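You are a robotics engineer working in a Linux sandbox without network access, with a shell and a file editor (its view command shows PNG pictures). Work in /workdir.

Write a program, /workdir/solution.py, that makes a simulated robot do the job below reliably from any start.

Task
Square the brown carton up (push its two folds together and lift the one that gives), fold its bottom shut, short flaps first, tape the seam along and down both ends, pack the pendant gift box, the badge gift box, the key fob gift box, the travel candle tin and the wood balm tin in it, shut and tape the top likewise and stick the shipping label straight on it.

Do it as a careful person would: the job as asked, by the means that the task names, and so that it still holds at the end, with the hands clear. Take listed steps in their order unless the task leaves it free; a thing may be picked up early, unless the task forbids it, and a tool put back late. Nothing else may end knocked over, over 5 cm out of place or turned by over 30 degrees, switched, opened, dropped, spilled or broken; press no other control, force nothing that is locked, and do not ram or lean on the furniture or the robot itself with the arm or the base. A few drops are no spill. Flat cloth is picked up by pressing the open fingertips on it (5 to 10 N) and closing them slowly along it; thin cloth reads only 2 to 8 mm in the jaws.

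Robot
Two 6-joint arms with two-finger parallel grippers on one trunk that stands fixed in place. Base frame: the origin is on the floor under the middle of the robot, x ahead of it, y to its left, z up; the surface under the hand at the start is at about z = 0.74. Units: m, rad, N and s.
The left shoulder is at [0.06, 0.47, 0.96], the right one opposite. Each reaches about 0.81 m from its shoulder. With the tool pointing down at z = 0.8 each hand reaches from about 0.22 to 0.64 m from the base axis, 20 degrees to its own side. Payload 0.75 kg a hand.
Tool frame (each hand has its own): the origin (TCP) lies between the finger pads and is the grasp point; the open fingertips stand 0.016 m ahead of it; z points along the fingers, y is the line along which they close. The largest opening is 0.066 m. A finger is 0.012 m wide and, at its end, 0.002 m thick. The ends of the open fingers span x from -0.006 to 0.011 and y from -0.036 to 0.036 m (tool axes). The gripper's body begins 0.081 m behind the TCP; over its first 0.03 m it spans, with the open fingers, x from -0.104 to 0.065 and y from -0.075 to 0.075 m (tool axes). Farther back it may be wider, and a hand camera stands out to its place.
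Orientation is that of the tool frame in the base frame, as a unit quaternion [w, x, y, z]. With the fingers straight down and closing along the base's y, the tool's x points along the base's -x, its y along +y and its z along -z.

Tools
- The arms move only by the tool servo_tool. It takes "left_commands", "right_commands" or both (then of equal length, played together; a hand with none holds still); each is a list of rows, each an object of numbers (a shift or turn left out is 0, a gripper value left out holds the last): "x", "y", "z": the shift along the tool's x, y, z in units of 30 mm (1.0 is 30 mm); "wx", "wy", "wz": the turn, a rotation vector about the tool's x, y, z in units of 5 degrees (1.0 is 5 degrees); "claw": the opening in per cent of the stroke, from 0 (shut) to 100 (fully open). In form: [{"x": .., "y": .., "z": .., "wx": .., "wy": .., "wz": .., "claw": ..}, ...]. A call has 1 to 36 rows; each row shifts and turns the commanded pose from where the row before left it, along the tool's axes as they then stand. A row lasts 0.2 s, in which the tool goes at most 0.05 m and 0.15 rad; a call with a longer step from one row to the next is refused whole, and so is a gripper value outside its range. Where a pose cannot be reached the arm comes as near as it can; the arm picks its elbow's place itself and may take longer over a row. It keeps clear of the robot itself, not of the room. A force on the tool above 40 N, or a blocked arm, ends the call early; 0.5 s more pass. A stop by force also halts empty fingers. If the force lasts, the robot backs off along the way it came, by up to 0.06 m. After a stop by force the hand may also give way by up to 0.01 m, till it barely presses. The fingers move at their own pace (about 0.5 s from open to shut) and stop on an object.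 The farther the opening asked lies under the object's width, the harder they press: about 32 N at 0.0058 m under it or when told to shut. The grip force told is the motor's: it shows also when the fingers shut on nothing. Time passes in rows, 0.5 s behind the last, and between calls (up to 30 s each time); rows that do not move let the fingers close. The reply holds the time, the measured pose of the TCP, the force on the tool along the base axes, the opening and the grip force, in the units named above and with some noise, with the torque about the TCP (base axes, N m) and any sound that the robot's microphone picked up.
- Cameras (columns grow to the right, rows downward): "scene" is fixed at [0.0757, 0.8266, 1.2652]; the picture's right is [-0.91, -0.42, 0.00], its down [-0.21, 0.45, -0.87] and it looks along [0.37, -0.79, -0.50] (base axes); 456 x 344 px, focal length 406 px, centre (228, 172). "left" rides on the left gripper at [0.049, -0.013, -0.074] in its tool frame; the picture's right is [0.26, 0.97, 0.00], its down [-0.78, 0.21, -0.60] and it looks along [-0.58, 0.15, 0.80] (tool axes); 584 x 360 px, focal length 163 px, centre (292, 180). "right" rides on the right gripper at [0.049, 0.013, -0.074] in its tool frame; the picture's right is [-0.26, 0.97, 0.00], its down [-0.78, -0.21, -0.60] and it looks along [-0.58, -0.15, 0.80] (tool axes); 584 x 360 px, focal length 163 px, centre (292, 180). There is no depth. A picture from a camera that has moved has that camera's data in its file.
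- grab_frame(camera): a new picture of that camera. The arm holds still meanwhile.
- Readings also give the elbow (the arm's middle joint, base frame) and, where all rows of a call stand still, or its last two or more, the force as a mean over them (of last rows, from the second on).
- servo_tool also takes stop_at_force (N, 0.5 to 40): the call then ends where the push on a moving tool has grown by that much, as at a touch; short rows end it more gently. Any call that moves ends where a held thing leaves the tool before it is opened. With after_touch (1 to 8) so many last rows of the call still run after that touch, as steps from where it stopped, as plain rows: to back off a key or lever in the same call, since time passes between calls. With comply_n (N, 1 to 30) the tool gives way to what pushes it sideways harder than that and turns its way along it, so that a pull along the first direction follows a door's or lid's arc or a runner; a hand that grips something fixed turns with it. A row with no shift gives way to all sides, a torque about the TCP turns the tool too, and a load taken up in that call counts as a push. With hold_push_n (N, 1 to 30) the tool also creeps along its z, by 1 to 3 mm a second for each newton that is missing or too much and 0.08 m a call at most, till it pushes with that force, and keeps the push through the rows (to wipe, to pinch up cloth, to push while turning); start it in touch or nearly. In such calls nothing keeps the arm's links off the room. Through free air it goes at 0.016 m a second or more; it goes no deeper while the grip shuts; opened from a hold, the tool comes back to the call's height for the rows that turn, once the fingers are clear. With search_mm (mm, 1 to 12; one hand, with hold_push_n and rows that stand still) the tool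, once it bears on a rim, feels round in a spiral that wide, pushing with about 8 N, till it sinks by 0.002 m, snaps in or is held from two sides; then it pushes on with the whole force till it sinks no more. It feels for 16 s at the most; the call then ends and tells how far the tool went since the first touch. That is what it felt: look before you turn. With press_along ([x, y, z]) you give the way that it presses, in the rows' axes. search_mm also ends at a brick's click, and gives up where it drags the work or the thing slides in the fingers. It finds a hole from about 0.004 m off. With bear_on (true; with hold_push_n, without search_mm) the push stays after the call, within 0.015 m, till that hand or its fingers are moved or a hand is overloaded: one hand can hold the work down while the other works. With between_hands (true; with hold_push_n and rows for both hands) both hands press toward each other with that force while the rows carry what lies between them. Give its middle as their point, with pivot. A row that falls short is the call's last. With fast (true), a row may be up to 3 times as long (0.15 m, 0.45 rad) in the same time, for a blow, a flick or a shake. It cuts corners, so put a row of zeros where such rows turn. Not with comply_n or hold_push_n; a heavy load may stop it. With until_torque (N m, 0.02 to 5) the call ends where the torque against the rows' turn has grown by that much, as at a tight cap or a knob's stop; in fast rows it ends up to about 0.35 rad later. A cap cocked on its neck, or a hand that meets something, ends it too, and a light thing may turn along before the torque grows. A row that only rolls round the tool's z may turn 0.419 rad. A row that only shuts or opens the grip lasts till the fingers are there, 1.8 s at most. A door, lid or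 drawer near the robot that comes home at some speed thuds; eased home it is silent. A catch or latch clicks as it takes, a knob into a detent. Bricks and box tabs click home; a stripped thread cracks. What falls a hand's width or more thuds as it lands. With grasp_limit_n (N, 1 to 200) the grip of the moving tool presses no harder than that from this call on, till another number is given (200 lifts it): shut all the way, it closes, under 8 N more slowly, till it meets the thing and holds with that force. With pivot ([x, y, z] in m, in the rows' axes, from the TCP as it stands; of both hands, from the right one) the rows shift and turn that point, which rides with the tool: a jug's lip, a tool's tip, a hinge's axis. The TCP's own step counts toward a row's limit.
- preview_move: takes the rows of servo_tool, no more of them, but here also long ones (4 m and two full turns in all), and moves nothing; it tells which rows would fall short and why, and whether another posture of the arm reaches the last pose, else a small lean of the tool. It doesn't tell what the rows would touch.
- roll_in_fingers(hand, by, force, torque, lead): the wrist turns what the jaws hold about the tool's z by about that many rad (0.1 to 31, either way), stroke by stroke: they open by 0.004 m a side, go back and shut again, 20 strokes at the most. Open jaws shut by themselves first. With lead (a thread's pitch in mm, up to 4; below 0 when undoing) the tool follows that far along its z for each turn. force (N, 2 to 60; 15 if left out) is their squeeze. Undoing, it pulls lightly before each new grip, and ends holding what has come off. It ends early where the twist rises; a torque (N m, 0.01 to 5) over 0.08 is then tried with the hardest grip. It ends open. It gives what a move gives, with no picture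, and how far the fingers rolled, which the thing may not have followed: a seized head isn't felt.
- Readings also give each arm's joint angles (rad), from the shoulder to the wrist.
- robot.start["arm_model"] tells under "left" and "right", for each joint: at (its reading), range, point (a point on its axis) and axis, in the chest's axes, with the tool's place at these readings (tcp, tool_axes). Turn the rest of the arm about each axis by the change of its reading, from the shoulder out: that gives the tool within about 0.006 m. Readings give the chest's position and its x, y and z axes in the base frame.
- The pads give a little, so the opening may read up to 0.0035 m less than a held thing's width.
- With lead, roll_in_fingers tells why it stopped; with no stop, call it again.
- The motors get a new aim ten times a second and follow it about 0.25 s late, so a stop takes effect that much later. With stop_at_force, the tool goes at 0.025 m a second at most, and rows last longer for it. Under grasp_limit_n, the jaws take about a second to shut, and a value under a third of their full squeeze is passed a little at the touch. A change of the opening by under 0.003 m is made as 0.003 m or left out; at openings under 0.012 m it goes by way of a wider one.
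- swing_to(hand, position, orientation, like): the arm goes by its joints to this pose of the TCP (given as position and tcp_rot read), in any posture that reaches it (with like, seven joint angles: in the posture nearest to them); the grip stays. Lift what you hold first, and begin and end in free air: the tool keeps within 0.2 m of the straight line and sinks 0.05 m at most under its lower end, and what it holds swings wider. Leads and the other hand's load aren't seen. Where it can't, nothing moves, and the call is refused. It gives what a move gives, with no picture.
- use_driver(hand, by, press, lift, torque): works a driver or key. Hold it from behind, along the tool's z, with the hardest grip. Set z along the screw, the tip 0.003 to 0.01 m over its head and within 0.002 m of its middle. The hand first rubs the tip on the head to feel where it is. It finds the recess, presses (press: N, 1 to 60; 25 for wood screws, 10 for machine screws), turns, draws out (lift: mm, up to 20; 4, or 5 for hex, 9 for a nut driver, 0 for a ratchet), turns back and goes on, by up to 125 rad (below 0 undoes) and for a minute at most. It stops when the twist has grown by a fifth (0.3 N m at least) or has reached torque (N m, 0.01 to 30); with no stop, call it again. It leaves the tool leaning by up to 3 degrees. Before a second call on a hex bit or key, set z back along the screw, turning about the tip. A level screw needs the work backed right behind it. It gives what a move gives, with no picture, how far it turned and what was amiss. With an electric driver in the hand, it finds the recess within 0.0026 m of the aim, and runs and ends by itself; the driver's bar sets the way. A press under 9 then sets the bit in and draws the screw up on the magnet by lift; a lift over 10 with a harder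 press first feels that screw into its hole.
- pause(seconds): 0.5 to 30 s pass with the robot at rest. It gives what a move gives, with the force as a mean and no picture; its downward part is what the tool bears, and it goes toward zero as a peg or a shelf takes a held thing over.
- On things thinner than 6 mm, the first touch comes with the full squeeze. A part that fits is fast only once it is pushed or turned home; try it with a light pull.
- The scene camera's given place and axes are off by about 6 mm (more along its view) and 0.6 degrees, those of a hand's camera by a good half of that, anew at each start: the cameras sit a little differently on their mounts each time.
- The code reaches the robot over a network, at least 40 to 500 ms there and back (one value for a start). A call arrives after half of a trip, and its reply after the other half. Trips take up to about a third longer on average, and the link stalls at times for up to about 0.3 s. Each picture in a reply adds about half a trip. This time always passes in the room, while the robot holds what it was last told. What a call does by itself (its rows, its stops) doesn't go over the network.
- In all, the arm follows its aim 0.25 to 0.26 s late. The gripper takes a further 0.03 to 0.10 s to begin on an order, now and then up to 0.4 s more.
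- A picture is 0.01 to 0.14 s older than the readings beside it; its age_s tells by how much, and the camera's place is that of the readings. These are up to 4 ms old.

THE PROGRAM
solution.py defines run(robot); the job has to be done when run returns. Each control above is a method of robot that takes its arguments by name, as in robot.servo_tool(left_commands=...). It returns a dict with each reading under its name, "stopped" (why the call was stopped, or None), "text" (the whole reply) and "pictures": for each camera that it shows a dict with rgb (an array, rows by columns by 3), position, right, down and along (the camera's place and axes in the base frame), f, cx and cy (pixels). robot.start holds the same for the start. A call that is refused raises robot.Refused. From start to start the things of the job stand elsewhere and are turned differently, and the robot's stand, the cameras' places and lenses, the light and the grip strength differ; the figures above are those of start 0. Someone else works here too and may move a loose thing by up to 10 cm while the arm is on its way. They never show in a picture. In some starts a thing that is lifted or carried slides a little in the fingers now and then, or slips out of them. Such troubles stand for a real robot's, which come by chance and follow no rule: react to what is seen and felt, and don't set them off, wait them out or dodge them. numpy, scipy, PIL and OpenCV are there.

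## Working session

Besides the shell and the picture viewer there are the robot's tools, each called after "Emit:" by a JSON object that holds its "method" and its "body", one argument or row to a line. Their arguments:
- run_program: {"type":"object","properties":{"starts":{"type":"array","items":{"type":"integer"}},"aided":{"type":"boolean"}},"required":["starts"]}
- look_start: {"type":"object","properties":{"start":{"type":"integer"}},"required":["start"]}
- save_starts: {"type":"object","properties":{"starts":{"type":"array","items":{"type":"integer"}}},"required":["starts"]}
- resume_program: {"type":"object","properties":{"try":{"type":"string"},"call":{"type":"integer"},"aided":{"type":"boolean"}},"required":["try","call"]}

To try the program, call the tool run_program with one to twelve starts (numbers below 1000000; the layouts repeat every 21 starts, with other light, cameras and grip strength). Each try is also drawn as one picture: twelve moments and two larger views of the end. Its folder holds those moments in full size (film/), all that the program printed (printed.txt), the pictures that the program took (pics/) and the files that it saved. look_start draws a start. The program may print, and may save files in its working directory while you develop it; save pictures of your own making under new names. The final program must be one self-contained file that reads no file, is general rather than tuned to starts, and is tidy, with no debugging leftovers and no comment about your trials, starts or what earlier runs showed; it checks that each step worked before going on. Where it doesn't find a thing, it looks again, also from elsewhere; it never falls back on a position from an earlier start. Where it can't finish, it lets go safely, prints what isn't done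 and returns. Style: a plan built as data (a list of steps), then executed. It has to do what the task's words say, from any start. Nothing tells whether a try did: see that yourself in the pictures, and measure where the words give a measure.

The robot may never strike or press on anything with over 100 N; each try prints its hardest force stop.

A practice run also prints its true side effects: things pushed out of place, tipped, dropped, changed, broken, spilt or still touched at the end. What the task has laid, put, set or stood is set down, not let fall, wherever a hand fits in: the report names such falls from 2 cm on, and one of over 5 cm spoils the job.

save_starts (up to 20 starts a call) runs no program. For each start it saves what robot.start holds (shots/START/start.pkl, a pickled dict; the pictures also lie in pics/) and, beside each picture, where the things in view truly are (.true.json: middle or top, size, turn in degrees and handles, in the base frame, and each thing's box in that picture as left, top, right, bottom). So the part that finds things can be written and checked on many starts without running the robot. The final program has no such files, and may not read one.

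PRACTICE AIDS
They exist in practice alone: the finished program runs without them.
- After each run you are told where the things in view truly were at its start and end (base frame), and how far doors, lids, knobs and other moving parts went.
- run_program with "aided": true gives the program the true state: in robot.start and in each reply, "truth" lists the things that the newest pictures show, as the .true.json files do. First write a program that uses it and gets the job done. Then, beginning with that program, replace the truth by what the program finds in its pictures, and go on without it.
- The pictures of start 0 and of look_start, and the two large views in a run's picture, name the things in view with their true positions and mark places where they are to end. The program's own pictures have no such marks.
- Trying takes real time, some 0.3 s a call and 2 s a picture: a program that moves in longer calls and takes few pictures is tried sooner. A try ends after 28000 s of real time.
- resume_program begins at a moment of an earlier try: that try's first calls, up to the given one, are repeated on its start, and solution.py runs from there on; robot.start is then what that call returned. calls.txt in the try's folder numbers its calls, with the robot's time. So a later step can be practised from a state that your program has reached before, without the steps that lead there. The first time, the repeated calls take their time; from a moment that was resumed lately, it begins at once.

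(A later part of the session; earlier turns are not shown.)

View /workdir/w/a.png

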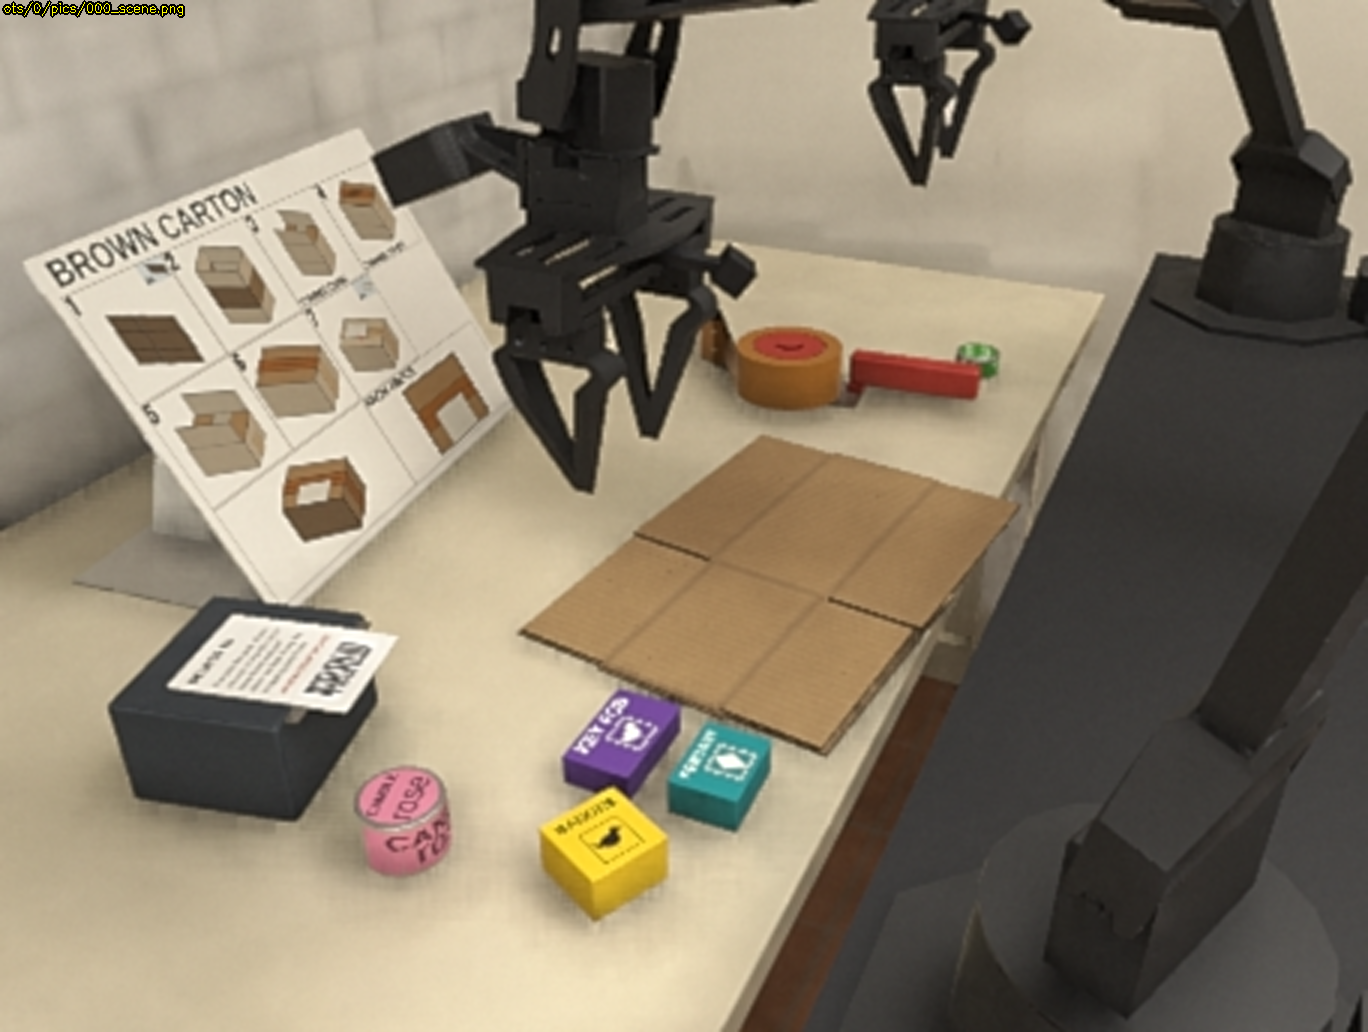

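View /workdir/w/b.png

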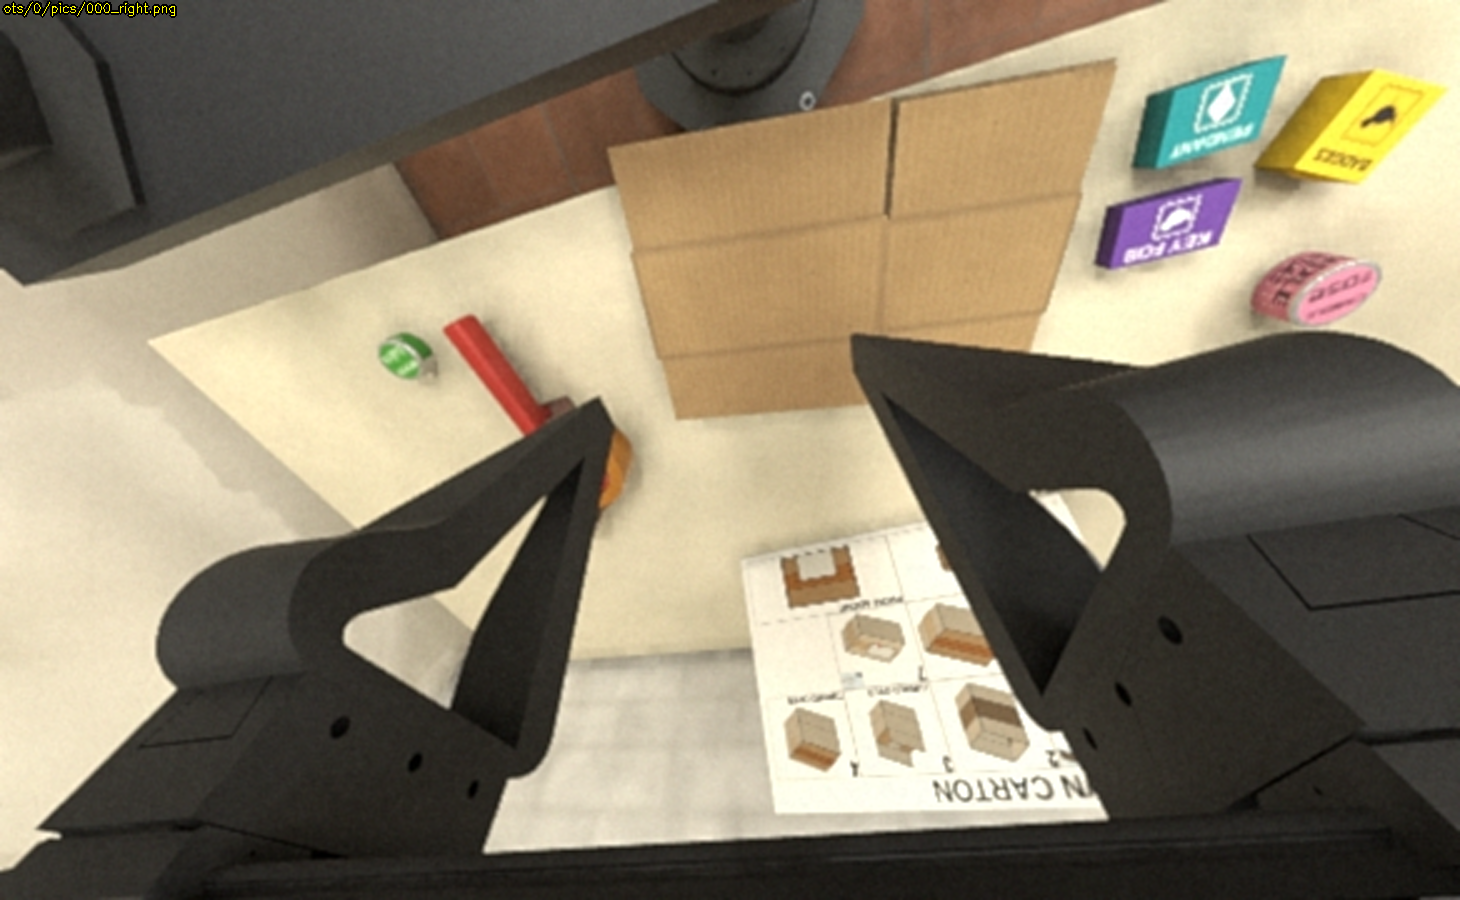

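View /workdir/w/c.png

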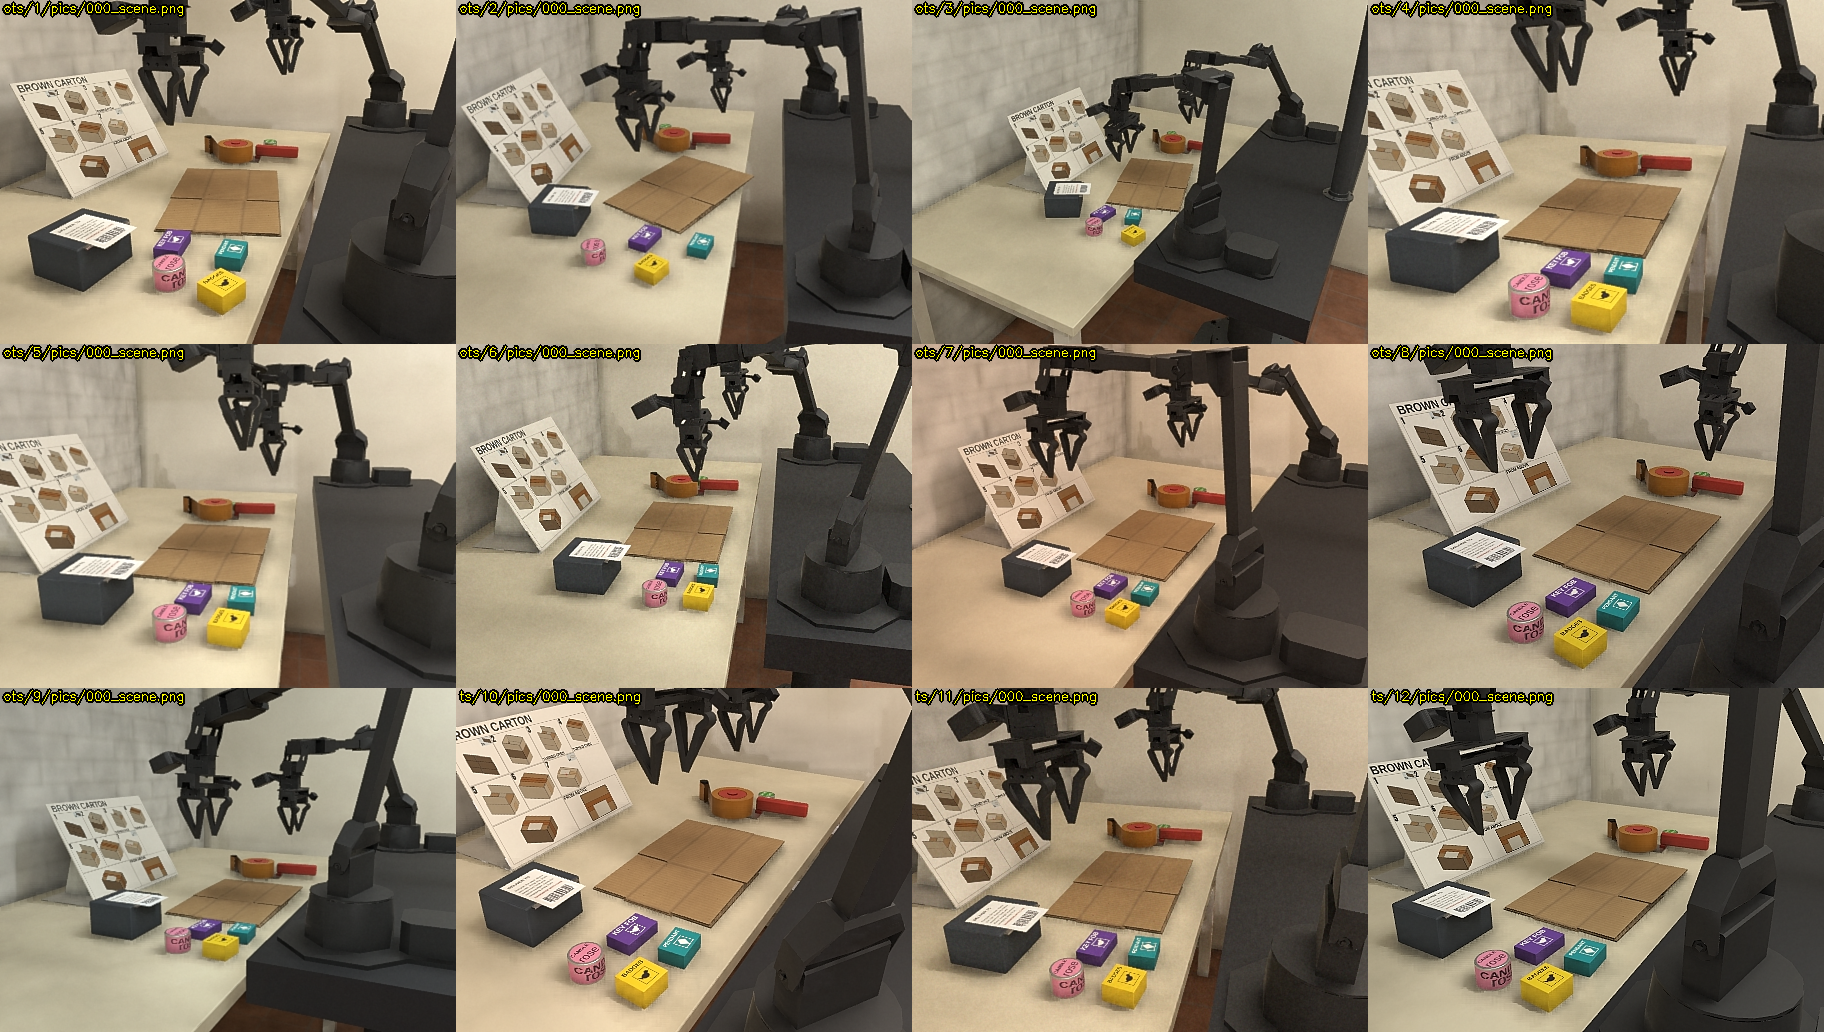

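```bash
cd /workdir; cat > w/truth.py <<'E'
import json,glob,collections
T=collections.defaultdict(dict)
for s in range(21):
    for f in glob.glob(f'shots/{s}/pics/*.true.json'):
        for t in json.load(open(f))['things']:
            T[t['name']][s]=t
for n,d in T.items():
    print(n,len(d))
    if 'flap' in n or 'wall' in n:
        s=sorted(d)[0]; print('  ',s,{k:v for k,v in d[s].items() if k not in('box','name')});continue
    for s in sorted(d):
        t=d[s];print('  ',s,t.get('centre',t.get('top')),t.get('size'),t.get('yaw'),t.get('tilt'),t.get('handles',''))
E
python3 w/truth.py; python3 -c "
import pickle
for s in range(21):
    d=pickle.load(open(f'shots/{s}/start.pkl','rb'))
    print(s,d['left_position'],d['right_position'],d['chest position'],d['pictures']['scene']['position'],[round(d['pictures'][c]['f']) for c in ('scene','left','right')],d['pictures']['left']['rgb'].shape,d['pictures']['scene']['rgb'].shape)
"
```

```text
brown carton 20
   0 [0.369, 0.123, 0.742] [0.22, 0.101, 0.004] -97.0 0 
   1 [0.396, 0.104, 0.742] [0.22, 0.101, 0.004] -77.0 0 
   2 [0.48, 0.103, 0.742] [0.22, 0.101, 0.004] -115.0 0 
   3 [0.391, 0.121, 0.742] [0.22, 0.101, 0.004] -74.0 0 
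   4 [0.425, 0.105, 0.742] [0.22, 0.101, 0.004] -90.0 0 
   5 [0.425, 0.105, 0.742] [0.22, 0.101, 0.004] -90.0 0 
   6 [0.425, 0.105, 0.742] [0.22, 0.101, 0.004] -90.0 0 
   7 [0.425, 0.105, 0.742] [0.22, 0.101, 0.004] -90.0 0 
   8 [0.425, 0.105, 0.742] [0.22, 0.101, 0.004] -90.0 0 
   9 [0.425, 0.105, 0.742] [0.22, 0.101, 0.004] -90.0 0 
   10 [0.425, 0.105, 0.742] [0.22, 0.101, 0.004] -90.0 0 
   11 [0.425, 0.105, 0.742] [0.22, 0.101, 0.004] -90.0 0 
   12 [0.425, 0.105, 0.742] [0.22, 0.101, 0.004] -90.0 0 
   13 [0.425, 0.105, 0.742] [0.22, 0.101, 0.004] -90.0 0 
   14 [0.425, 0.105, 0.742] [0.22, 0.101, 0.004] -90.0 0 
   15 [0.425, 0.105, 0.742] [0.22, 0.101, 0.004] -90.0 0 
   17 [0.425, 0.105, 0.742] [0.22, 0.101, 0.004] -90.0 0 
   18 [0.425, 0.105, 0.742] [0.22, 0.101, 0.004] -90.0 0 
   19 [0.425, 0.105, 0.742] [0.22, 0.101, 0.004] -90.0 0 
   20 [0.425, 0.105, 0.742] [0.22, 0.101, 0.004] -90.0 0 
pendant gift box 21
   0 [0.305, 0.301, 0.753] [0.06, 0.045, 0.026] -88.0 0 
   1 [0.313, 0.293, 0.753] [0.06, 0.045, 0.026] -87.0 0 
   2 [0.355, 0.309, 0.753] [0.06, 0.045, 0.026] -100.0 0 
   3 [0.346, 0.309, 0.753] [0.06, 0.045, 0.026] -72.0 0 
   4 [0.31, 0.295, 0.753] [0.06, 0.045, 0.026] -86.0 0 
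   5 [0.31, 0.295, 0.753] [0.06, 0.045, 0.026] -86.0 0 
   6 [0.31, 0.295, 0.753] [0.06, 0.045, 0.026] -86.0 0 
   7 [0.31, 0.295, 0.753] [0.06, 0.045, 0.026] -86.0 0 
   8 [0.31, 0.295, 0.753] [0.06, 0.045, 0.026] -86.0 0 
   9 [0.31, 0.295, 0.753] [0.06, 0.045, 0.026] -86.0 0 
   10 [0.31, 0.295, 0.753] [0.06, 0.045, 0.026] -86.0 0 
   11 [0.31, 0.295, 0.753] [0.06, 0.045, 0.026] -86.0 0 
   12 [0.31, 0.295, 0.753] [0.06, 0.045, 0.026] -86.0 0 
   13 [0.31, 0.295, 0.753] [0.06, 0.045, 0.026] -86.0 0 
   14 [0.31, 0.295, 0.753] [0.06, 0.045, 0.026] -86.0 0 
   15 [0.31, 0.295, 0.753] [0.06, 0.045, 0.026] -86.0 0 
   16 [0.31, 0.295, 0.753] [0.06, 0.045, 0.026] -86.0 0 
   17 [0.31, 0.295, 0.753] [0.06, 0.045, 0.026] -86.0 0 
   18 [0.31, 0.295, 0.753] [0.06, 0.045, 0.026] -86.0 0 
   19 [0.31, 0.295, 0.753] [0.06, 0.045, 0.026] -86.0 0 
   20 [0.31, 0.295, 0.753] [0.06, 0.045, 0.026] -86.0 0 
brown carton inside 21
   0 [0.325, 0.128, 0.818] [0.208, 0.138] -97.0 None 
   1 [0.353, 0.094, 0.818] [0.208, 0.138] -77.0 None 
   2 [0.44, 0.122, 0.818] [0.208, 0.138] -115.0 None 
   3 [0.349, 0.109, 0.818] [0.208, 0.138] -74.0 None 
   4 [0.38, 0.105, 0.818] [0.208, 0.138] -90.0 None 
   5 [0.38, 0.105, 0.818] [0.208, 0.138] -90.0 None 
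   6 [0.38, 0.105, 0.818] [0.208, 0.138] -90.0 None 
   7 [0.38, 0.105, 0.818] [0.208, 0.138] -90.0 None 
   8 [0.38, 0.105, 0.818] [0.208, 0.138] -90.0 None 
   9 [0.38, 0.105, 0.818] [0.208, 0.138] -90.0 None 
   10 [0.38, 0.105, 0.818] [0.208, 0.138] -90.0 None 
   11 [0.38, 0.105, 0.818] [0.208, 0.138] -90.0 None 
   12 [0.38, 0.105, 0.818] [0.208, 0.138] -90.0 None 
   13 [0.38, 0.105, 0.818] [0.208, 0.138] -90.0 None 
   14 [0.38, 0.105, 0.818] [0.208, 0.138] -90.0 None 
   15 [0.38, 0.105, 0.818] [0.208, 0.138] -90.0 None 
   16 [0.38, 0.105, 0.818] [0.208, 0.138] -90.0 None 
   17 [0.38, 0.105, 0.818] [0.208, 0.138] -90.0 None 
   18 [0.38, 0.105, 0.818] [0.208, 0.138] -90.0 None 
   19 [0.38, 0.105, 0.818] [0.208, 0.138] -90.0 None 
   20 [0.38, 0.105, 0.818] [0.208, 0.138] -90.0 None 
badge gift box 21
   0 [0.337, 0.39, 0.756] [0.052, 0.052, 0.032] -115.0 0 
   1 [0.294, 0.399, 0.756] [0.052, 0.052, 0.032] -114.0 0 
   2 [0.441, 0.414, 0.756] [0.052, 0.052, 0.032] -115.0 0 
   3 [0.292, 0.403, 0.756] [0.052, 0.052, 0.032] -103.0 0 
   4 [0.315, 0.39, 0.756] [0.052, 0.052, 0.032] -96.0 0 
   5 [0.315, 0.39, 0.756] [0.052, 0.052, 0.032] -96.0 0 
   6 [0.315, 0.39, 0.756] [0.052, 0.052, 0.032] -96.0 0 
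   7 [0.315, 0.39, 0.756] [0.052, 0.052, 0.032] -96.0 0 
   8 [0.315, 0.39, 0.756] [0.052, 0.052, 0.032] -96.0 0 
   9 [0.315, 0.39, 0.756] [0.052, 0.052, 0.032] -96.0 0 
   10 [0.315, 0.39, 0.756] [0.052, 0.052, 0.032] -96.0 0 
   11 [0.315, 0.39, 0.756] [0.052, 0.052, 0.032] -96.0 0 
   12 [0.315, 0.39, 0.756] [0.052, 0.052, 0.032] -96.0 0 
   13 [0.315, 0.39, 0.756] [0.052, 0.052, 0.032] -96.0 0 
   14 [0.315, 0.39, 0.756] [0.052, 0.052, 0.032] -96.0 0 
   15 [0.315, 0.39, 0.756] [0.052, 0.052, 0.032] -96.0 0 
   16 [0.315, 0.39, 0.756] [0.052, 0.052, 0.032] -96.0 0 
   17 [0.315, 0.39, 0.756] [0.052, 0.052, 0.032] -96.0 0 
   18 [0.315, 0.39, 0.756] [0.052, 0.052, 0.032] -96.0 0 
   19 [0.315, 0.39, 0.756] [0.052, 0.052, 0.032] -96.0 0 
   20 [0.315, 0.39, 0.756] [0.052, 0.052, 0.032] -96.0 0 
key fob gift box 21
   0 [0.374, 0.298, 0.751] [0.075, 0.046, 0.022] -90.0 0 
   1 [0.428, 0.289, 0.751] [0.075, 0.046, 0.022] -84.0 0 
   2 [0.484, 0.3, 0.751] [0.075, 0.046, 0.022] -106.0 0 
   3 [0.441, 0.336, 0.751] [0.075, 0.046, 0.022] -98.0 0 
   4 [0.395, 0.3, 0.751] [0.075, 0.046, 0.022] -93.0 0 
   5 [0.395, 0.3, 0.751] [0.075, 0.046, 0.022] -93.0 0 
   6 [0.395, 0.3, 0.751] [0.075, 0.046, 0.022] -93.0 0 
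   7 [0.395, 0.3, 0.751] [0.075, 0.046, 0.022] -93.0 0 
   8 [0.395, 0.3, 0.751] [0.075, 0.046, 0.022] -93.0 0 
   9 [0.395, 0.3, 0.751] [0.075, 0.046, 0.022] -93.0 0 
   10 [0.395, 0.3, 0.751] [0.075, 0.046, 0.022] -93.0 0 
   11 [0.395, 0.3, 0.751] [0.075, 0.046, 0.022] -93.0 0 
   12 [0.395, 0.3, 0.751] [0.075, 0.046, 0.022] -93.0 0 
   13 [0.395, 0.3, 0.751] [0.075, 0.046, 0.022] -93.0 0 
   14 [0.395, 0.3, 0.751] [0.075, 0.046, 0.022] -93.0 0 
   15 [0.395, 0.3, 0.751] [0.075, 0.046, 0.022] -93.0 0 
   16 [0.395, 0.3, 0.751] [0.075, 0.046, 0.022] -93.0 0 
   17 [0.395, 0.3, 0.751] [0.075, 0.046, 0.022] -93.0 0 
   18 [0.395, 0.3, 0.751] [0.075, 0.046, 0.022] -93.0 0 
   19 [0.395, 0.3, 0.751] [0.075, 0.046, 0.022] -93.0 0 
   20 [0.395, 0.3, 0.751] [0.075, 0.046, 0.022] -93.0 0 
travel candle tin 21
   0 [0.453, 0.42, 0.759] [0.052, 0.049, 0.038] -74.0 0 
   1 [0.387, 0.386, 0.759] [0.052, 0.049, 0.038] -90.0 0 
   2 [0.577, 0.385, 0.759] [0.052, 0.049, 0.038] -77.0 0 
   3 [0.418, 0.423, 0.759] [0.052, 0.049, 0.038] -100.0 0 
   4 [0.405, 0.4, 0.759] [0.052, 0.049, 0.038] -90.0 0 
   5 [0.405, 0.4, 0.759] [0.052, 0.049, 0.038] -90.0 0 
   6 [0.405, 0.4, 0.759] [0.052, 0.049, 0.038] -90.0 0 
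   7 [0.405, 0.4, 0.759] [0.052, 0.049, 0.038] -90.0 0 
   8 [0.405, 0.4, 0.759] [0.052, 0.049, 0.038] -90.0 0 
   9 [0.405, 0.4, 0.759] [0.052, 0.049, 0.038] -90.0 0 
   10 [0.405, 0.4, 0.759] [0.052, 0.049, 0.038] -90.0 0 
   11 [0.405, 0.4, 0.759] [0.052, 0.049, 0.038] -90.0 0 
   12 [0.405, 0.4, 0.759] [0.052, 0.049, 0.038] -90.0 0 
   13 [0.405, 0.4, 0.759] [0.052, 0.049, 0.038] -90.0 0 
   14 [0.405, 0.4, 0.759] [0.052, 0.049, 0.038] -90.0 0 
   15 [0.405, 0.4, 0.759] [0.052, 0.049, 0.038] -90.0 0 
   16 [0.405, 0.4, 0.759] [0.052, 0.049, 0.038] -90.0 0 
   17 [0.405, 0.4, 0.759] [0.052, 0.049, 0.038] -90.0 0 
   18 [0.405, 0.4, 0.759] [0.052, 0.049, 0.038] -90.0 0 
   19 [0.405, 0.4, 0.759] [0.052, 0.049, 0.038] -90.0 0 
   20 [0.405, 0.4, 0.759] [0.052, 0.049, 0.038] -90.0 0 
wood balm tin 21
   0 [0.322, -0.409, 0.752] [0.046, 0.044, 0.024] -76.0 0 
   1 [0.414, -0.441, 0.752] [0.046, 0.044, 0.024] -93.0 0 
   2 [0.595, -0.412, 0.752] [0.046, 0.044, 0.024] -123.0 0 
   3 [0.551, -0.4, 0.752] [0.046, 0.044, 0.024] -93.0 0 
   4 [0.435, -0.39, 0.752] [0.046, 0.044, 0.024] -90.0 0 
   5 [0.435, -0.39, 0.752] [0.046, 0.044, 0.024] -90.0 0 
   6 [0.435, -0.39, 0.752] [0.046, 0.044, 0.024] -90.0 0 
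   7 [0.435, -0.39, 0.752] [0.046, 0.044, 0.024] -90.0 0 
   8 [0.435, -0.39, 0.752] [0.046, 0.044, 0.024] -90.0 0 
   9 [0.435, -0.39, 0.752] [0.046, 0.044, 0.024] -90.0 0 
   10 [0.435, -0.39, 0.752] [0.046, 0.044, 0.024] -90.0 0 
   11 [0.435, -0.39, 0.752] [0.046, 0.044, 0.024] -90.0 0 
   12 [0.435, -0.39, 0.752] [0.046, 0.044, 0.024] -90.0 0 
   13 [0.435, -0.39, 0.752] [0.046, 0.044, 0.024] -90.0 0 
   14 [0.435, -0.39, 0.752] [0.046, 0.044, 0.024] -90.0 0 
   15 [0.435, -0.39, 0.752] [0.046, 0.044, 0.024] -90.0 0 
   16 [0.435, -0.39, 0.752] [0.046, 0.044, 0.024] -90.0 0 
   17 [0.435, -0.39, 0.752] [0.046, 0.044, 0.024] -90.0 0 
   18 [0.435, -0.39, 0.752] [0.046, 0.044, 0.024] -90.0 0 
   19 [0.435, -0.39, 0.752] [0.046, 0.044, 0.024] -90.0 0 
   20 [0.435, -0.39, 0.752] [0.046, 0.044, 0.024] -90.0 0 
shipping label 21
   0 [0.559, 0.384, 0.815] [0.076, 0.114, 0.0] -76.0 0 
   1 [0.516, 0.389, 0.815] [0.076, 0.114, 0.0] -98.0 0 
   2 [0.675, 0.254, 0.815] [0.076, 0.114, 0.0] -87.0 0 
   3 [0.555, 0.34, 0.815] [0.076, 0.114, 0.0] -60.0 0 
   4 [0.54, 0.34, 0.815] [0.076, 0.114, 0.0] -90.0 0 
   5 [0.54, 0.34, 0.815] [0.076, 0.114, 0.0] -90.0 0 
   6 [0.54, 0.34, 0.815] [0.076, 0.114, 0.0] -90.0 0 
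   7 [0.54, 0.34, 0.815] [0.076, 0.114, 0.0] -90.0 0 
   8 [0.54, 0.34, 0.815] [0.076, 0.114, 0.0] -90.0 0 
   9 [0.54, 0.34, 0.815] [0.076, 0.114, 0.0] -90.0 0 
   10 [0.54, 0.34, 0.815] [0.076, 0.114, 0.0] -90.0 0 
   11 [0.54, 0.34, 0.815] [0.076, 0.114, 0.0] -90.0 0 
   12 [0.54, 0.34, 0.815] [0.076, 0.114, 0.0] -90.0 0 
   13 [0.54, 0.34, 0.815] [0.076, 0.114, 0.0] -90.0 0 
   14 [0.54, 0.34, 0.815] [0.076, 0.114, 0.0] -90.0 0 
   15 [0.54, 0.34, 0.815] [0.076, 0.114, 0.0] -90.0 0 
   16 [0.54, 0.34, 0.815] [0.076, 0.114, 0.0] -90.0 0 
   17 [0.54, 0.34, 0.815] [0.076, 0.114, 0.0] -90.0 0 
   18 [0.54, 0.34, 0.815] [0.076, 0.114, 0.0] -90.0 0 
   19 [0.54, 0.34, 0.815] [0.076, 0.114, 0.0] -90.0 0 
   20 [0.54, 0.34, 0.815] [0.076, 0.114, 0.0] -90.0 0 
brown carton back bottom flap 21
   0 {'centre': [0.262, -0.015, 0.751], 'handles': [[0.228, -0.047, 0.751]], 'moves': 'turns', 'axis': [-0.12, -0.99, 0.0], 'pivot': [0.3, -0.02, 0.751], 'now': 0.0, 'shut_open': [90.0, 0.0]}
brown carton back wall 21
   0 {'centre': [0.35, -0.026, 0.751], 'moves': 'turns', 'axis': [-0.99, 0.12, 0.0], 'pivot': [0.337, -0.135, 0.749], 'now': 178.0, 'shut_open': [90.0, 0.0]}
brown carton left bottom flap 21
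   0 {'centre': [0.289, 0.168, 0.748], 'handles': [[0.256, 0.148, 0.749]], 'moves': 'turns', 'axis': [-0.12, -0.99, 0.03], 'pivot': [0.327, 0.163, 0.748], 'now': 0.0, 'shut_open': [90.0, 0.0]}
brown carton left wall 21
   0 {'centre': [0.373, 0.157, 0.748], 'moves': 'turns', 'axis': [-0.99, 0.12, 0.0], 'pivot': [0.364, 0.083, 0.749], 'now': 2.0, 'shut_open': [90.0, 0.0]}
label feeder 18
   0 [0.584, 0.39, 0.777] [0.12, 0.118, 0.075] -76.0 0 
   1 [0.542, 0.386, 0.777] [0.12, 0.118, 0.075] -98.0 0 
   3 [0.577, 0.353, 0.777] [0.12, 0.118, 0.075] -60.0 0 
   4 [0.566, 0.34, 0.777] [0.12, 0.118, 0.075] -90.0 0 
   6 [0.566, 0.34, 0.777] [0.12, 0.118, 0.075] -90.0 0 
   7 [0.566, 0.34, 0.777] [0.12, 0.118, 0.075] -90.0 0 
   8 [0.566, 0.34, 0.777] [0.12, 0.118, 0.075] -90.0 0 
   9 [0.566, 0.34, 0.777] [0.12, 0.118, 0.075] -90.0 0 
   11 [0.566, 0.34, 0.777] [0.12, 0.118, 0.075] -90.0 0 
   12 [0.566, 0.34, 0.777] [0.12, 0.118, 0.075] -90.0 0 
   13 [0.566, 0.34, 0.777] [0.12, 0.118, 0.075] -90.0 0 
   14 [0.566, 0.34, 0.777] [0.12, 0.118, 0.075] -90.0 0 
   15 [0.566, 0.34, 0.777] [0.12, 0.118, 0.075] -90.0 0 
   16 [0.566, 0.34, 0.777] [0.12, 0.118, 0.075] -90.0 0 
   17 [0.566, 0.34, 0.777] [0.12, 0.118, 0.075] -90.0 0 
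   18 [0.566, 0.34, 0.777] [0.12, 0.118, 0.075] -90.0 0 
   19 [0.566, 0.34, 0.777] [0.12, 0.118, 0.075] -90.0 0 
   20 [0.566, 0.34, 0.777] [0.12, 0.118, 0.075] -90.0 0 
brown carton back top flap 19
   0 {'centre': [0.439, -0.037, 0.751], 'handles': [[0.468, -0.041, 0.751]], 'moves': 'turns', 'axis': [0.12, 0.99, 0.0], 'pivot': [0.401, -0.032, 0.751], 'now': 0.0, 'shut_open': [90.0, 0.0]}
brown carton front bottom flap 21
   0 {'centre': [0.281, 0.133, 0.742], 'handles': [[0.255, 0.173, 0.742]], 'moves': 'turns', 'axis': [0.12, 0.99, 0.0], 'pivot': [0.319, 0.129, 0.742], 'now': 0.0, 'shut_open': [90.0, 0.0]}
brown carton left top flap 10
   0 {'centre': [0.457, 0.147, 0.748], 'handles': [[0.487, 0.143, 0.748]], 'moves': 'turns', 'axis': [0.12, 0.99, -0.03], 'pivot': [0.419, 0.152, 0.748], 'now': 0.0, 'shut_open': [90.0, 0.0]}
brown carton front top flap 14
   2 {'centre': [0.561, 0.065, 0.742], 'handles': [[0.588, 0.052, 0.742]], 'moves': 'turns', 'axis': [-0.43, -0.9, 0.0], 'pivot': [0.526, 0.081, 0.742], 'now': 0.0, 'shut_open': [90.0, 0.0]}
brown carton right bottom flap 2
   14 {'centre': [0.34, -0.08, 0.744], 'handles': [[0.31, -0.056, 0.744]], 'moves': 'turns', 'axis': [0.0, 1.0, -0.03], 'pivot': [0.378, -0.08, 0.744], 'now': -0.0, 'shut_open': [90.0, 0.0]}
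brown carton right wall 1
   16 {'centre': [0.425, -0.08, 0.744], 'moves': 'turns', 'axis': [-1.0, 0.0, 0.0], 'pivot': [0.425, -0.005, 0.743], 'now': 2.0, 'shut_open': [90.0, 0.0]}
0 [0.3327, 0.3654, 1.0098] [0.2885, -0.0099, 1.0628] [-0.0, -0.0, 0.96] [0.0757 0.8266 1.2652] [406, 163, 163] (360, 584, 3) (344, 456, 3)
1 [0.3641, 0.3762, 1.018] [0.2884, 0.0098, 1.0469] [-0.0001, 0.0002, 0.9602] [0.1249 0.8807 1.1159] [405, 163, 163] (360, 584, 3) (344, 456, 3)
2 [0.4656, 0.3592, 1.0204] [0.3521, -0.0121, 0.9799] [0.0001, 0.0, 0.96] [0.233  1.1833 1.3499] [473, 163, 163] (360, 584, 3) (344, 456, 3)
3 [0.3585, 0.3477, 0.9894] [0.2877, 0.005, 1.0066] [-0.0001, -0.0001, 0.9599] [-0.2872  1.4218  1.5275] [473, 163, 163] (360, 584, 3) (344, 456, 3)
4 [0.3752, 0.3601, 1.0301] [0.2885, 0.0008, 0.9935] [0.0, 0.0001, 0.96] [0.1495 0.8788 1.0623] [471, 163, 163] (360, 584, 3) (344, 456, 3)
5 [0.3052, 0.3202, 1.0313] [0.2871, 0.0141, 0.9472] [-0.0001, -0.0, 0.96] [0.2172 0.8955 1.0607] [389, 163, 163] (360, 584, 3) (344, 456, 3)
6 [0.3304, 0.3593, 1.0176] [0.2882, -0.0124, 1.0659] [0.0, -0.0001, 0.96] [0.1755 1.2055 1.2643] [473, 163, 163] (360, 584, 3) (344, 456, 3)
7 [0.445, 0.3914, 1.0534] [0.3521, -0.029, 1.0281] [0.0, -0.0, 0.96] [-0.0969  1.1059  1.31  ] [473, 163, 163] (360, 584, 3) (344, 456, 3)
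8 [0.4213, 0.3884, 1.0058] [0.2866, -0.0153, 0.948] [0.0, -0.0, 0.96] [0.0176 0.806  1.1608] [456, 163, 163] (360, 584, 3) (344, 456, 3)
9 [0.3371, 0.4056, 0.9872] [0.2877, -0.0011, 0.9478] [0.0, -0.0001, 0.96] [-0.0498  1.1799  1.0966] [473, 163, 163] (360, 584, 3) (344, 456, 3)
10 [0.3063, 0.321, 1.0469] [0.3528, -0.0097, 1.0085] [-0.0001, 0.0, 0.96] [0.0157 0.7889 1.208 ] [473, 163, 163] (360, 584, 3) (344, 456, 3)
11 [0.3867, 0.428, 1.0225] [0.3508, -0.0352, 1.0002] [0.0001, 0.0, 0.96] [0.1559 0.8592 1.1569] [405, 163, 163] (360, 584, 3) (344, 456, 3)
12 [0.3991, 0.3811, 0.9877] [0.3517, -0.018, 0.9704] [-0.0002, 0.0, 0.9602] [-0.0042  0.8048  1.1281] [444, 163, 163] (360, 584, 3) (344, 456, 3)
13 [0.3324, 0.3493, 0.9865] [0.2879, -0.0133, 1.0723] [0.0, -0.0, 0.9599] [0.2375 0.8894 1.1117] [382, 163, 163] (360, 584, 3) (344, 456, 3)
14 [0.3377, 0.3561, 0.9916] [0.287, -0.0048, 0.9477] [0.0002, 0.0001, 0.96] [-0.1641 -0.639   1.2494] [406, 163, 163] (360, 584, 3) (344, 456, 3)
15 [0.3837, 0.4344, 0.9917] [0.2875, 0.0017, 0.9475] [-0.0, 0.0001, 0.96] [0.1801 0.8822 1.0908] [398, 163, 163] (360, 584, 3) (344, 456, 3)
16 [0.307, 0.3712, 1.0185] [0.288, -0.0146, 1.039] [0.0001, 0.0001, 0.9601] [-0.2241 -0.5993  1.216 ] [445, 163, 163] (360, 584, 3) (344, 456, 3)
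17 [0.4294, 0.4139, 0.9705] [0.2877, -0.0058, 1.0135] [0.0001, 0.0, 0.9598] [0.307  0.8867 1.161 ] [372, 163, 163] (360, 584, 3) (344, 456, 3)
18 [0.3838, 0.4207, 1.054] [0.288, -0.0126, 1.0159] [0.0001, 0.0002, 0.96] [0.2022 0.8432 1.2392] [394, 163, 163] (360, 584, 3) (344, 456, 3)
19 [0.3483, 0.3246, 0.9946] [0.2883, 0.0109, 1.0349] [-0.0002, 0.0001, 0.9599] [0.1893 1.1832 1.3234] [473, 163, 163] (360, 584, 3) (344, 456, 3)
20 [0.3457, 0.3793, 0.9834] [0.3498, -0.0392, 1.0031] [0.0, 0.0, 0.96] [0.2209 0.8317 1.2772] [390, 163, 163] (360, 584, 3) (344, 456, 3)
```

```bash
cd /workdir; cat > w/base.py <<'E'
import numpy as np, cv2, pickle, time
from scipy.spatial.transform import Rotation as Rot
A=np.array
def unit(v):
    v=np.asarray(v,float);return v/np.linalg.norm(v)
def q2R(q): return Rot.from_quat([q[1],q[2],q[3],q[0]]).as_matrix()
def R2q(R):
    q=Rot.from_matrix(R).as_quat();return [float(q[3]),float(q[0]),float(q[1]),float(q[2])]
def rv(R): return Rot.from_matrix(R).as_rotvec()
def Rv(v): return Rot.from_rotvec(v).as_matrix()
def tool(z,y):
    z=unit(z);y=np.asarray(y,float);y=unit(y-z*(y@z));return np.column_stack([np.cross(y,z),y,z])
def toolx(z,x):
    z=unit(z);x=np.asarray(x,float);x=unit(x-z*(x@z));return np.column_stack([x,np.cross(z,x),z])
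DOWN=tool([0,0,-1],[0,1,0])
class Bot:
    def __init__(s,robot):
        s.r=robot;s.last=robot.start
        s.cmd={h:s.pose(h) for h in('left','right')}
    def pose(s,h): return A(s.last[h+'_position'],float),q2R(s.last[h+'_tcp_rot'])
    def rows(s,h,p,R,step=0.03,ang=0.12):
        p0,R0=s.cmd[h];p=A(p,float);w=rv(R0.T@R)
        n=max(1,int(np.ceil(max(np.linalg.norm(p-p0)/step,np.linalg.norm(w)/ang))))
        out=[];Rc=R0
        for i in range(n):
            d=Rc.T@(p-p0)/n/0.03;ww=np.degrees(w/n)/5
            out.append(dict(x=float(d[0]),y=float(d[1]),z=float(d[2]),wx=float(ww[0]),wy=float(ww[1]),wz=float(ww[2])))
            Rc=Rc@Rv(w/n)
        return out
    def go(s,h,p,R,step=0.03,ang=0.12,claw=None,**k):
        rows=s.rows(h,p,R,step,ang)
        if claw is not None: rows[0]['claw']=claw
        for i in range(0,len(rows),36):
            s.last=s.r.servo_tool(**{h+'_commands':rows[i:i+36]},**k)
        s.cmd[h]=(A(p,float),R)
        q,Q=s.pose(h)
        print(h,'goal',np.round(p,3),'err mm',np.round((q-p)*1000,1),'deg',np.round(np.degrees(rv(Q@R.T)),1),s.last['stopped'],'t',s.last['clock'])
        return s.last
E
cat w/base.py > solution.py; cat >> solution.py <<'E'
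def run(robot):
    b=Bot(robot)
    print([k for k in dir(robot) if not k.startswith('_')])
    print(robot.start.get('truth'))
    for i in range(3):
        r=robot.servo_tool(right_commands=[{}]);print(r['right_position'],r['clock'])
    print(r['text']);print(list(r.keys()),list(r['pictures'].keys()))
    r=robot.preview_move(right_commands=[{'z':-20}]);print(r)
    b.go('right',[0.40,0.0,0.95],DOWN)
    r=robot.grab_frame(camera='right');print(r['text'],list(r.keys()))
    b.go('right',[0.50,0.02,0.93],tool([1,0,-1.6],[0,1,0]))
    robot.grab_frame(camera='right')
    b.go('right',[0.58,0.0,0.92],tool([0.5,0,-1.6],[0,1,0]))
    robot.grab_frame(camera='right')
    b.go('right',[0.42,-0.28,0.92],DOWN)
    robot.grab_frame(camera='right')
    b.go('right',[0.52,-0.28,0.85],DOWN)
    robot.grab_frame(camera='right')
    b.go('right',[0.60,-0.28,0.85],DOWN)
    robot.grab_frame(camera='right')
    b.go('right',[0.52,-0.18,0.85],toolx([0,0,-1],[0,1,0]))
    b.go('right',[0.52,-0.18,0.79],toolx([0,0,-1],[0,1,0]))
    robot.grab_frame(camera='right')
    robot.grab_frame(camera='scene')
E
```

```text
(no output)
```

Emit:
{"method": "run_program", "body": {
  "starts": [4],
  "aided": true
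}}

```text
start 4: the program ran to its end; ended at 15 s after 20 calls; force stops 0; side effects: none; picture: runs/003_start4/film.png
truly, at the start (base frame, m): brown carton middle [0.425, 0.105, 0.742], turned -90.0 degrees; pendant gift box middle [0.31, 0.295, 0.753], turned -86.0 degrees; brown carton inside top [0.38, 0.105, 0.818], turned -90.0 degrees; badge gift box middle [0.315, 0.39, 0.756], turned -96.0 degrees; key fob gift box middle [0.395, 0.3, 0.751], turned -93.0 degrees; travel candle tin middle [0.405, 0.4, 0.759], turned -90.0 degrees; wood balm tin middle [0.435, -0.39, 0.752], turned -90.0 degrees; shipping label middle [0.54, 0.34, 0.815], turned -90.0 degrees; brown carton back bottom flap middle [0.336, -0.045, 0.751], turned to 0.0 degrees (shut 90.0, open 0.0); brown carton front bottom flap middle [0.336, 0.105, 0.742], turned to 0.0 degrees (shut 90.0, open 0.0); brown carton back wall middle [0.425, -0.045, 0.751], turned to 178.0 degrees (shut 90.0, open 0.0); brown carton left bottom flap middle [0.34, 0.14, 0.748], turned to 0.0 degrees (shut 90.0, open 0.0); brown carton left wall middle [0.425, 0.14, 0.748], turned to 2.0 degrees (shut 90.0, open 0.0); label feeder middle [0.566, 0.34, 0.777], turned -90.0 degrees; brown carton back top flap middle [0.514, -0.045, 0.751], turned to 0.0 degrees (shut 90.0, open 0.0); brown carton front top flap middle [0.514, 0.105, 0.742], turned to 0.0 degrees (shut 90.0, open 0.0)
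truly, at the end (base frame, m): brown carton middle [0.425, 0.105, 0.742], turned -90.0 degrees; pendant gift box middle [0.31, 0.295, 0.753], turned -86.0 degrees; brown carton inside top [0.38, 0.105, 0.818], turned -90.0 degrees; badge gift box middle [0.315, 0.39, 0.756], turned -96.0 degrees; key fob gift box middle [0.395, 0.3, 0.751], turned -93.0 degrees; travel candle tin middle [0.405, 0.4, 0.759], turned -90.0 degrees; wood balm tin middle [0.435, -0.39, 0.752], turned -90.0 degrees; shipping label middle [0.54, 0.34, 0.815], turned -90.0 degrees; brown carton back top flap middle [0.514, -0.045, 0.751], turned to 0.0 degrees (shut 90.0, open 0.0); brown carton back wall middle [0.425, -0.045, 0.751], turned to 178.0 degrees (shut 90.0, open 0.0); brown carton front top flap middle [0.514, 0.105, 0.742], turned to 0.0 degrees (shut 90.0, open 0.0); brown carton back bottom flap middle [0.336, -0.045, 0.751], turned to 0.0 degrees (shut 90.0, open 0.0); brown carton left top flap middle [0.51, 0.14, 0.748], turned to 0.0 degrees (shut 90.0, open 0.0); brown carton left wall middle [0.425, 0.14, 0.748], turned to 2.0 degrees (shut 90.0, open 0.0); brown carton front bottom flap middle [0.336, 0.105, 0.742], turned to 0.0 degrees (shut 90.0, open 0.0); red tape gun middle [0.449, -0.283, 0.769], turned 5.0 degrees
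truly, parts that move: brown carton back bottom flap turns from 90 (shut) to 0 (open) degrees: 0 at the start, 0 to 0 on the way, 0 at the end; brown carton front bottom flap turns from 90 (shut) to 0 (open) degrees: 0 at the start, 0 to 0 on the way, 0 at the end; brown carton back wall turns from 90 (shut) to 0 (open) degrees: 178 at the start, 178 to 178 on the way, 178 at the end; brown carton left bottom flap turns from 90 (shut) to 0 (open) degrees: 0 at the start, 0 to 0 on the way, 0 at the end; brown carton left wall turns from 90 (shut) to 0 (open) degrees: 2 at the start, 2 to 2 on the way, 2 at the end; brown carton back top flap turns from 90 (shut) to 0 (open) degrees: 0 at the start, 0 to 0 on the way, 0 at the end; brown carton front top flap turns from 90 (shut) to 0 (open) degrees: 0 at the start, 0 to 0 on the way, 0 at the end; brown carton left top flap turns from 90 (shut) to 0 (open) degrees: 0 at the start, 0 to 0 on the way, 0 at the end
lap', 'centre': [0.336, -0.045, 0.751], 'handles': [[0.306, -0.081, 0.751]], 'moves': 'turns', 'axis': [0.0, -1.0, 0.0], 'pivot': [0.374, -0.045, 0.751], 'now': 0.0, 'shut_open': [90.0, 0.0]}, {'name': 'brown carton front bottom flap', 'centre': [0.336, 0.105, 0.742], 'handles': [[0.306, 0.141, 0.742]], 'moves': 'turns', 'axis': [0.0, 1.0, 0.0], 'pivot': [0.374, 0.105, 0.742], 'now': 0.0, 'shut_open': [90.0, 0.0]}, {'name': 'brown carton back wall', 'centre': [0.425, -0.045, 0.751], 'moves': 'turns', 'axis': [-1.0, 0.0, 0.0], 'pivot': [0.425, -0.155, 0.749], 'now': 178.0, 'shut_open': [90.0, 0.0]}, {'name': 'brown carton left bottom flap', 'centre': [0.34, 0.14, 0.748], 'handles': [[0.31, 0.116, 0.749]], 'moves': 'turns', 'axis': [0.0, -1.0, 0.03], 'pivot': [0.378, 0.14, 0.748], 'now': 0.0, 'shut_open': [90.0, 0.0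]}, {'name': 'brown carton left wall', 'centre': [0.425, 0.14, 0.748], 'moves': 'turns', 'axis': [-1.0, 0.0, 0.0], 'pivot': [0.425, 0.065, 0.749], 'now': 2.0, 'shut_open': [90.0, 0.0]}, {'name': 'label feeder', 'centre': [0.566, 0.34, 0.777], 'size': [0.12, 0.118, 0.075], 'yaw': -90.0, 'tilt': 0, 'foot_top_z': [0.74, 0.815]}, {'name': 'brown carton back top flap', 'centre': [0.514, -0.045, 0.751], 'handles': [[0.544, -0.045, 0.751]], 'moves': 'turns', 'axis': [0.0, 1.0, 0.0], 'pivot': [0.476, -0.045, 0.751], 'now': 0.0, 'shut_open': [90.0, 0.0]}, {'name': 'brown carton front top flap', 'centre': [0.514, 0.105, 0.742], 'handles': [[0.544, 0.105, 0.742]], 'moves': 'turns', 'axis': [0.0, -1.0, 0.0], 'pivot': [0.476, 0.105, 0.742], 'now': 0.0, 'shut_open': [90.0, 0.0]}], 'pictures': {}}
right goal [0.4  0.   0.95] err mm [-9.5 -3.5  1.2] deg [-0.7  0.6 -0.3] None t 4.0
taken ['stopped', 'text', 'taken', 'truth', 'pictures']
right goal [0.5  0.02 0.93] err mm [-10.2  -1.2  -3.9] deg [-0.3  1.  -0.1] None t 5.7
right goal [0.58 0.   0.92] err mm [-88.4  19.3   8.7] deg [ -0.1 -13.7   0.1] None t 6.7
right goal [ 0.42 -0.28  0.92] err mm [ 55.7 249.9   5.6] deg [ -8.4 -20.3  -2.4] stopped in row 11 (right hand): the arm was blocked; the commanded pose is now the measured one t 10.3
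right goal [ 0.52 -0.28  0.85] err mm [-36.6 247.3  62.1] deg [ -9.1 -19.8  -2.2] None t 11.2
right goal [ 0.6  -0.28  0.85] err mm [-116.7  247.2   61.7] deg [ -9.1 -19.7  -2.2] None t 12.1
right goal [ 0.52 -0.18  0.85] err mm [-43.6 155.3  72.4] deg [-20.5 -11.2  77.2] None t 13.3
right goal [ 0.52 -0.18  0.79] err mm [-23.5 147.1  68. ] deg [-21.   -9.4  76.8] None t 14.3
```

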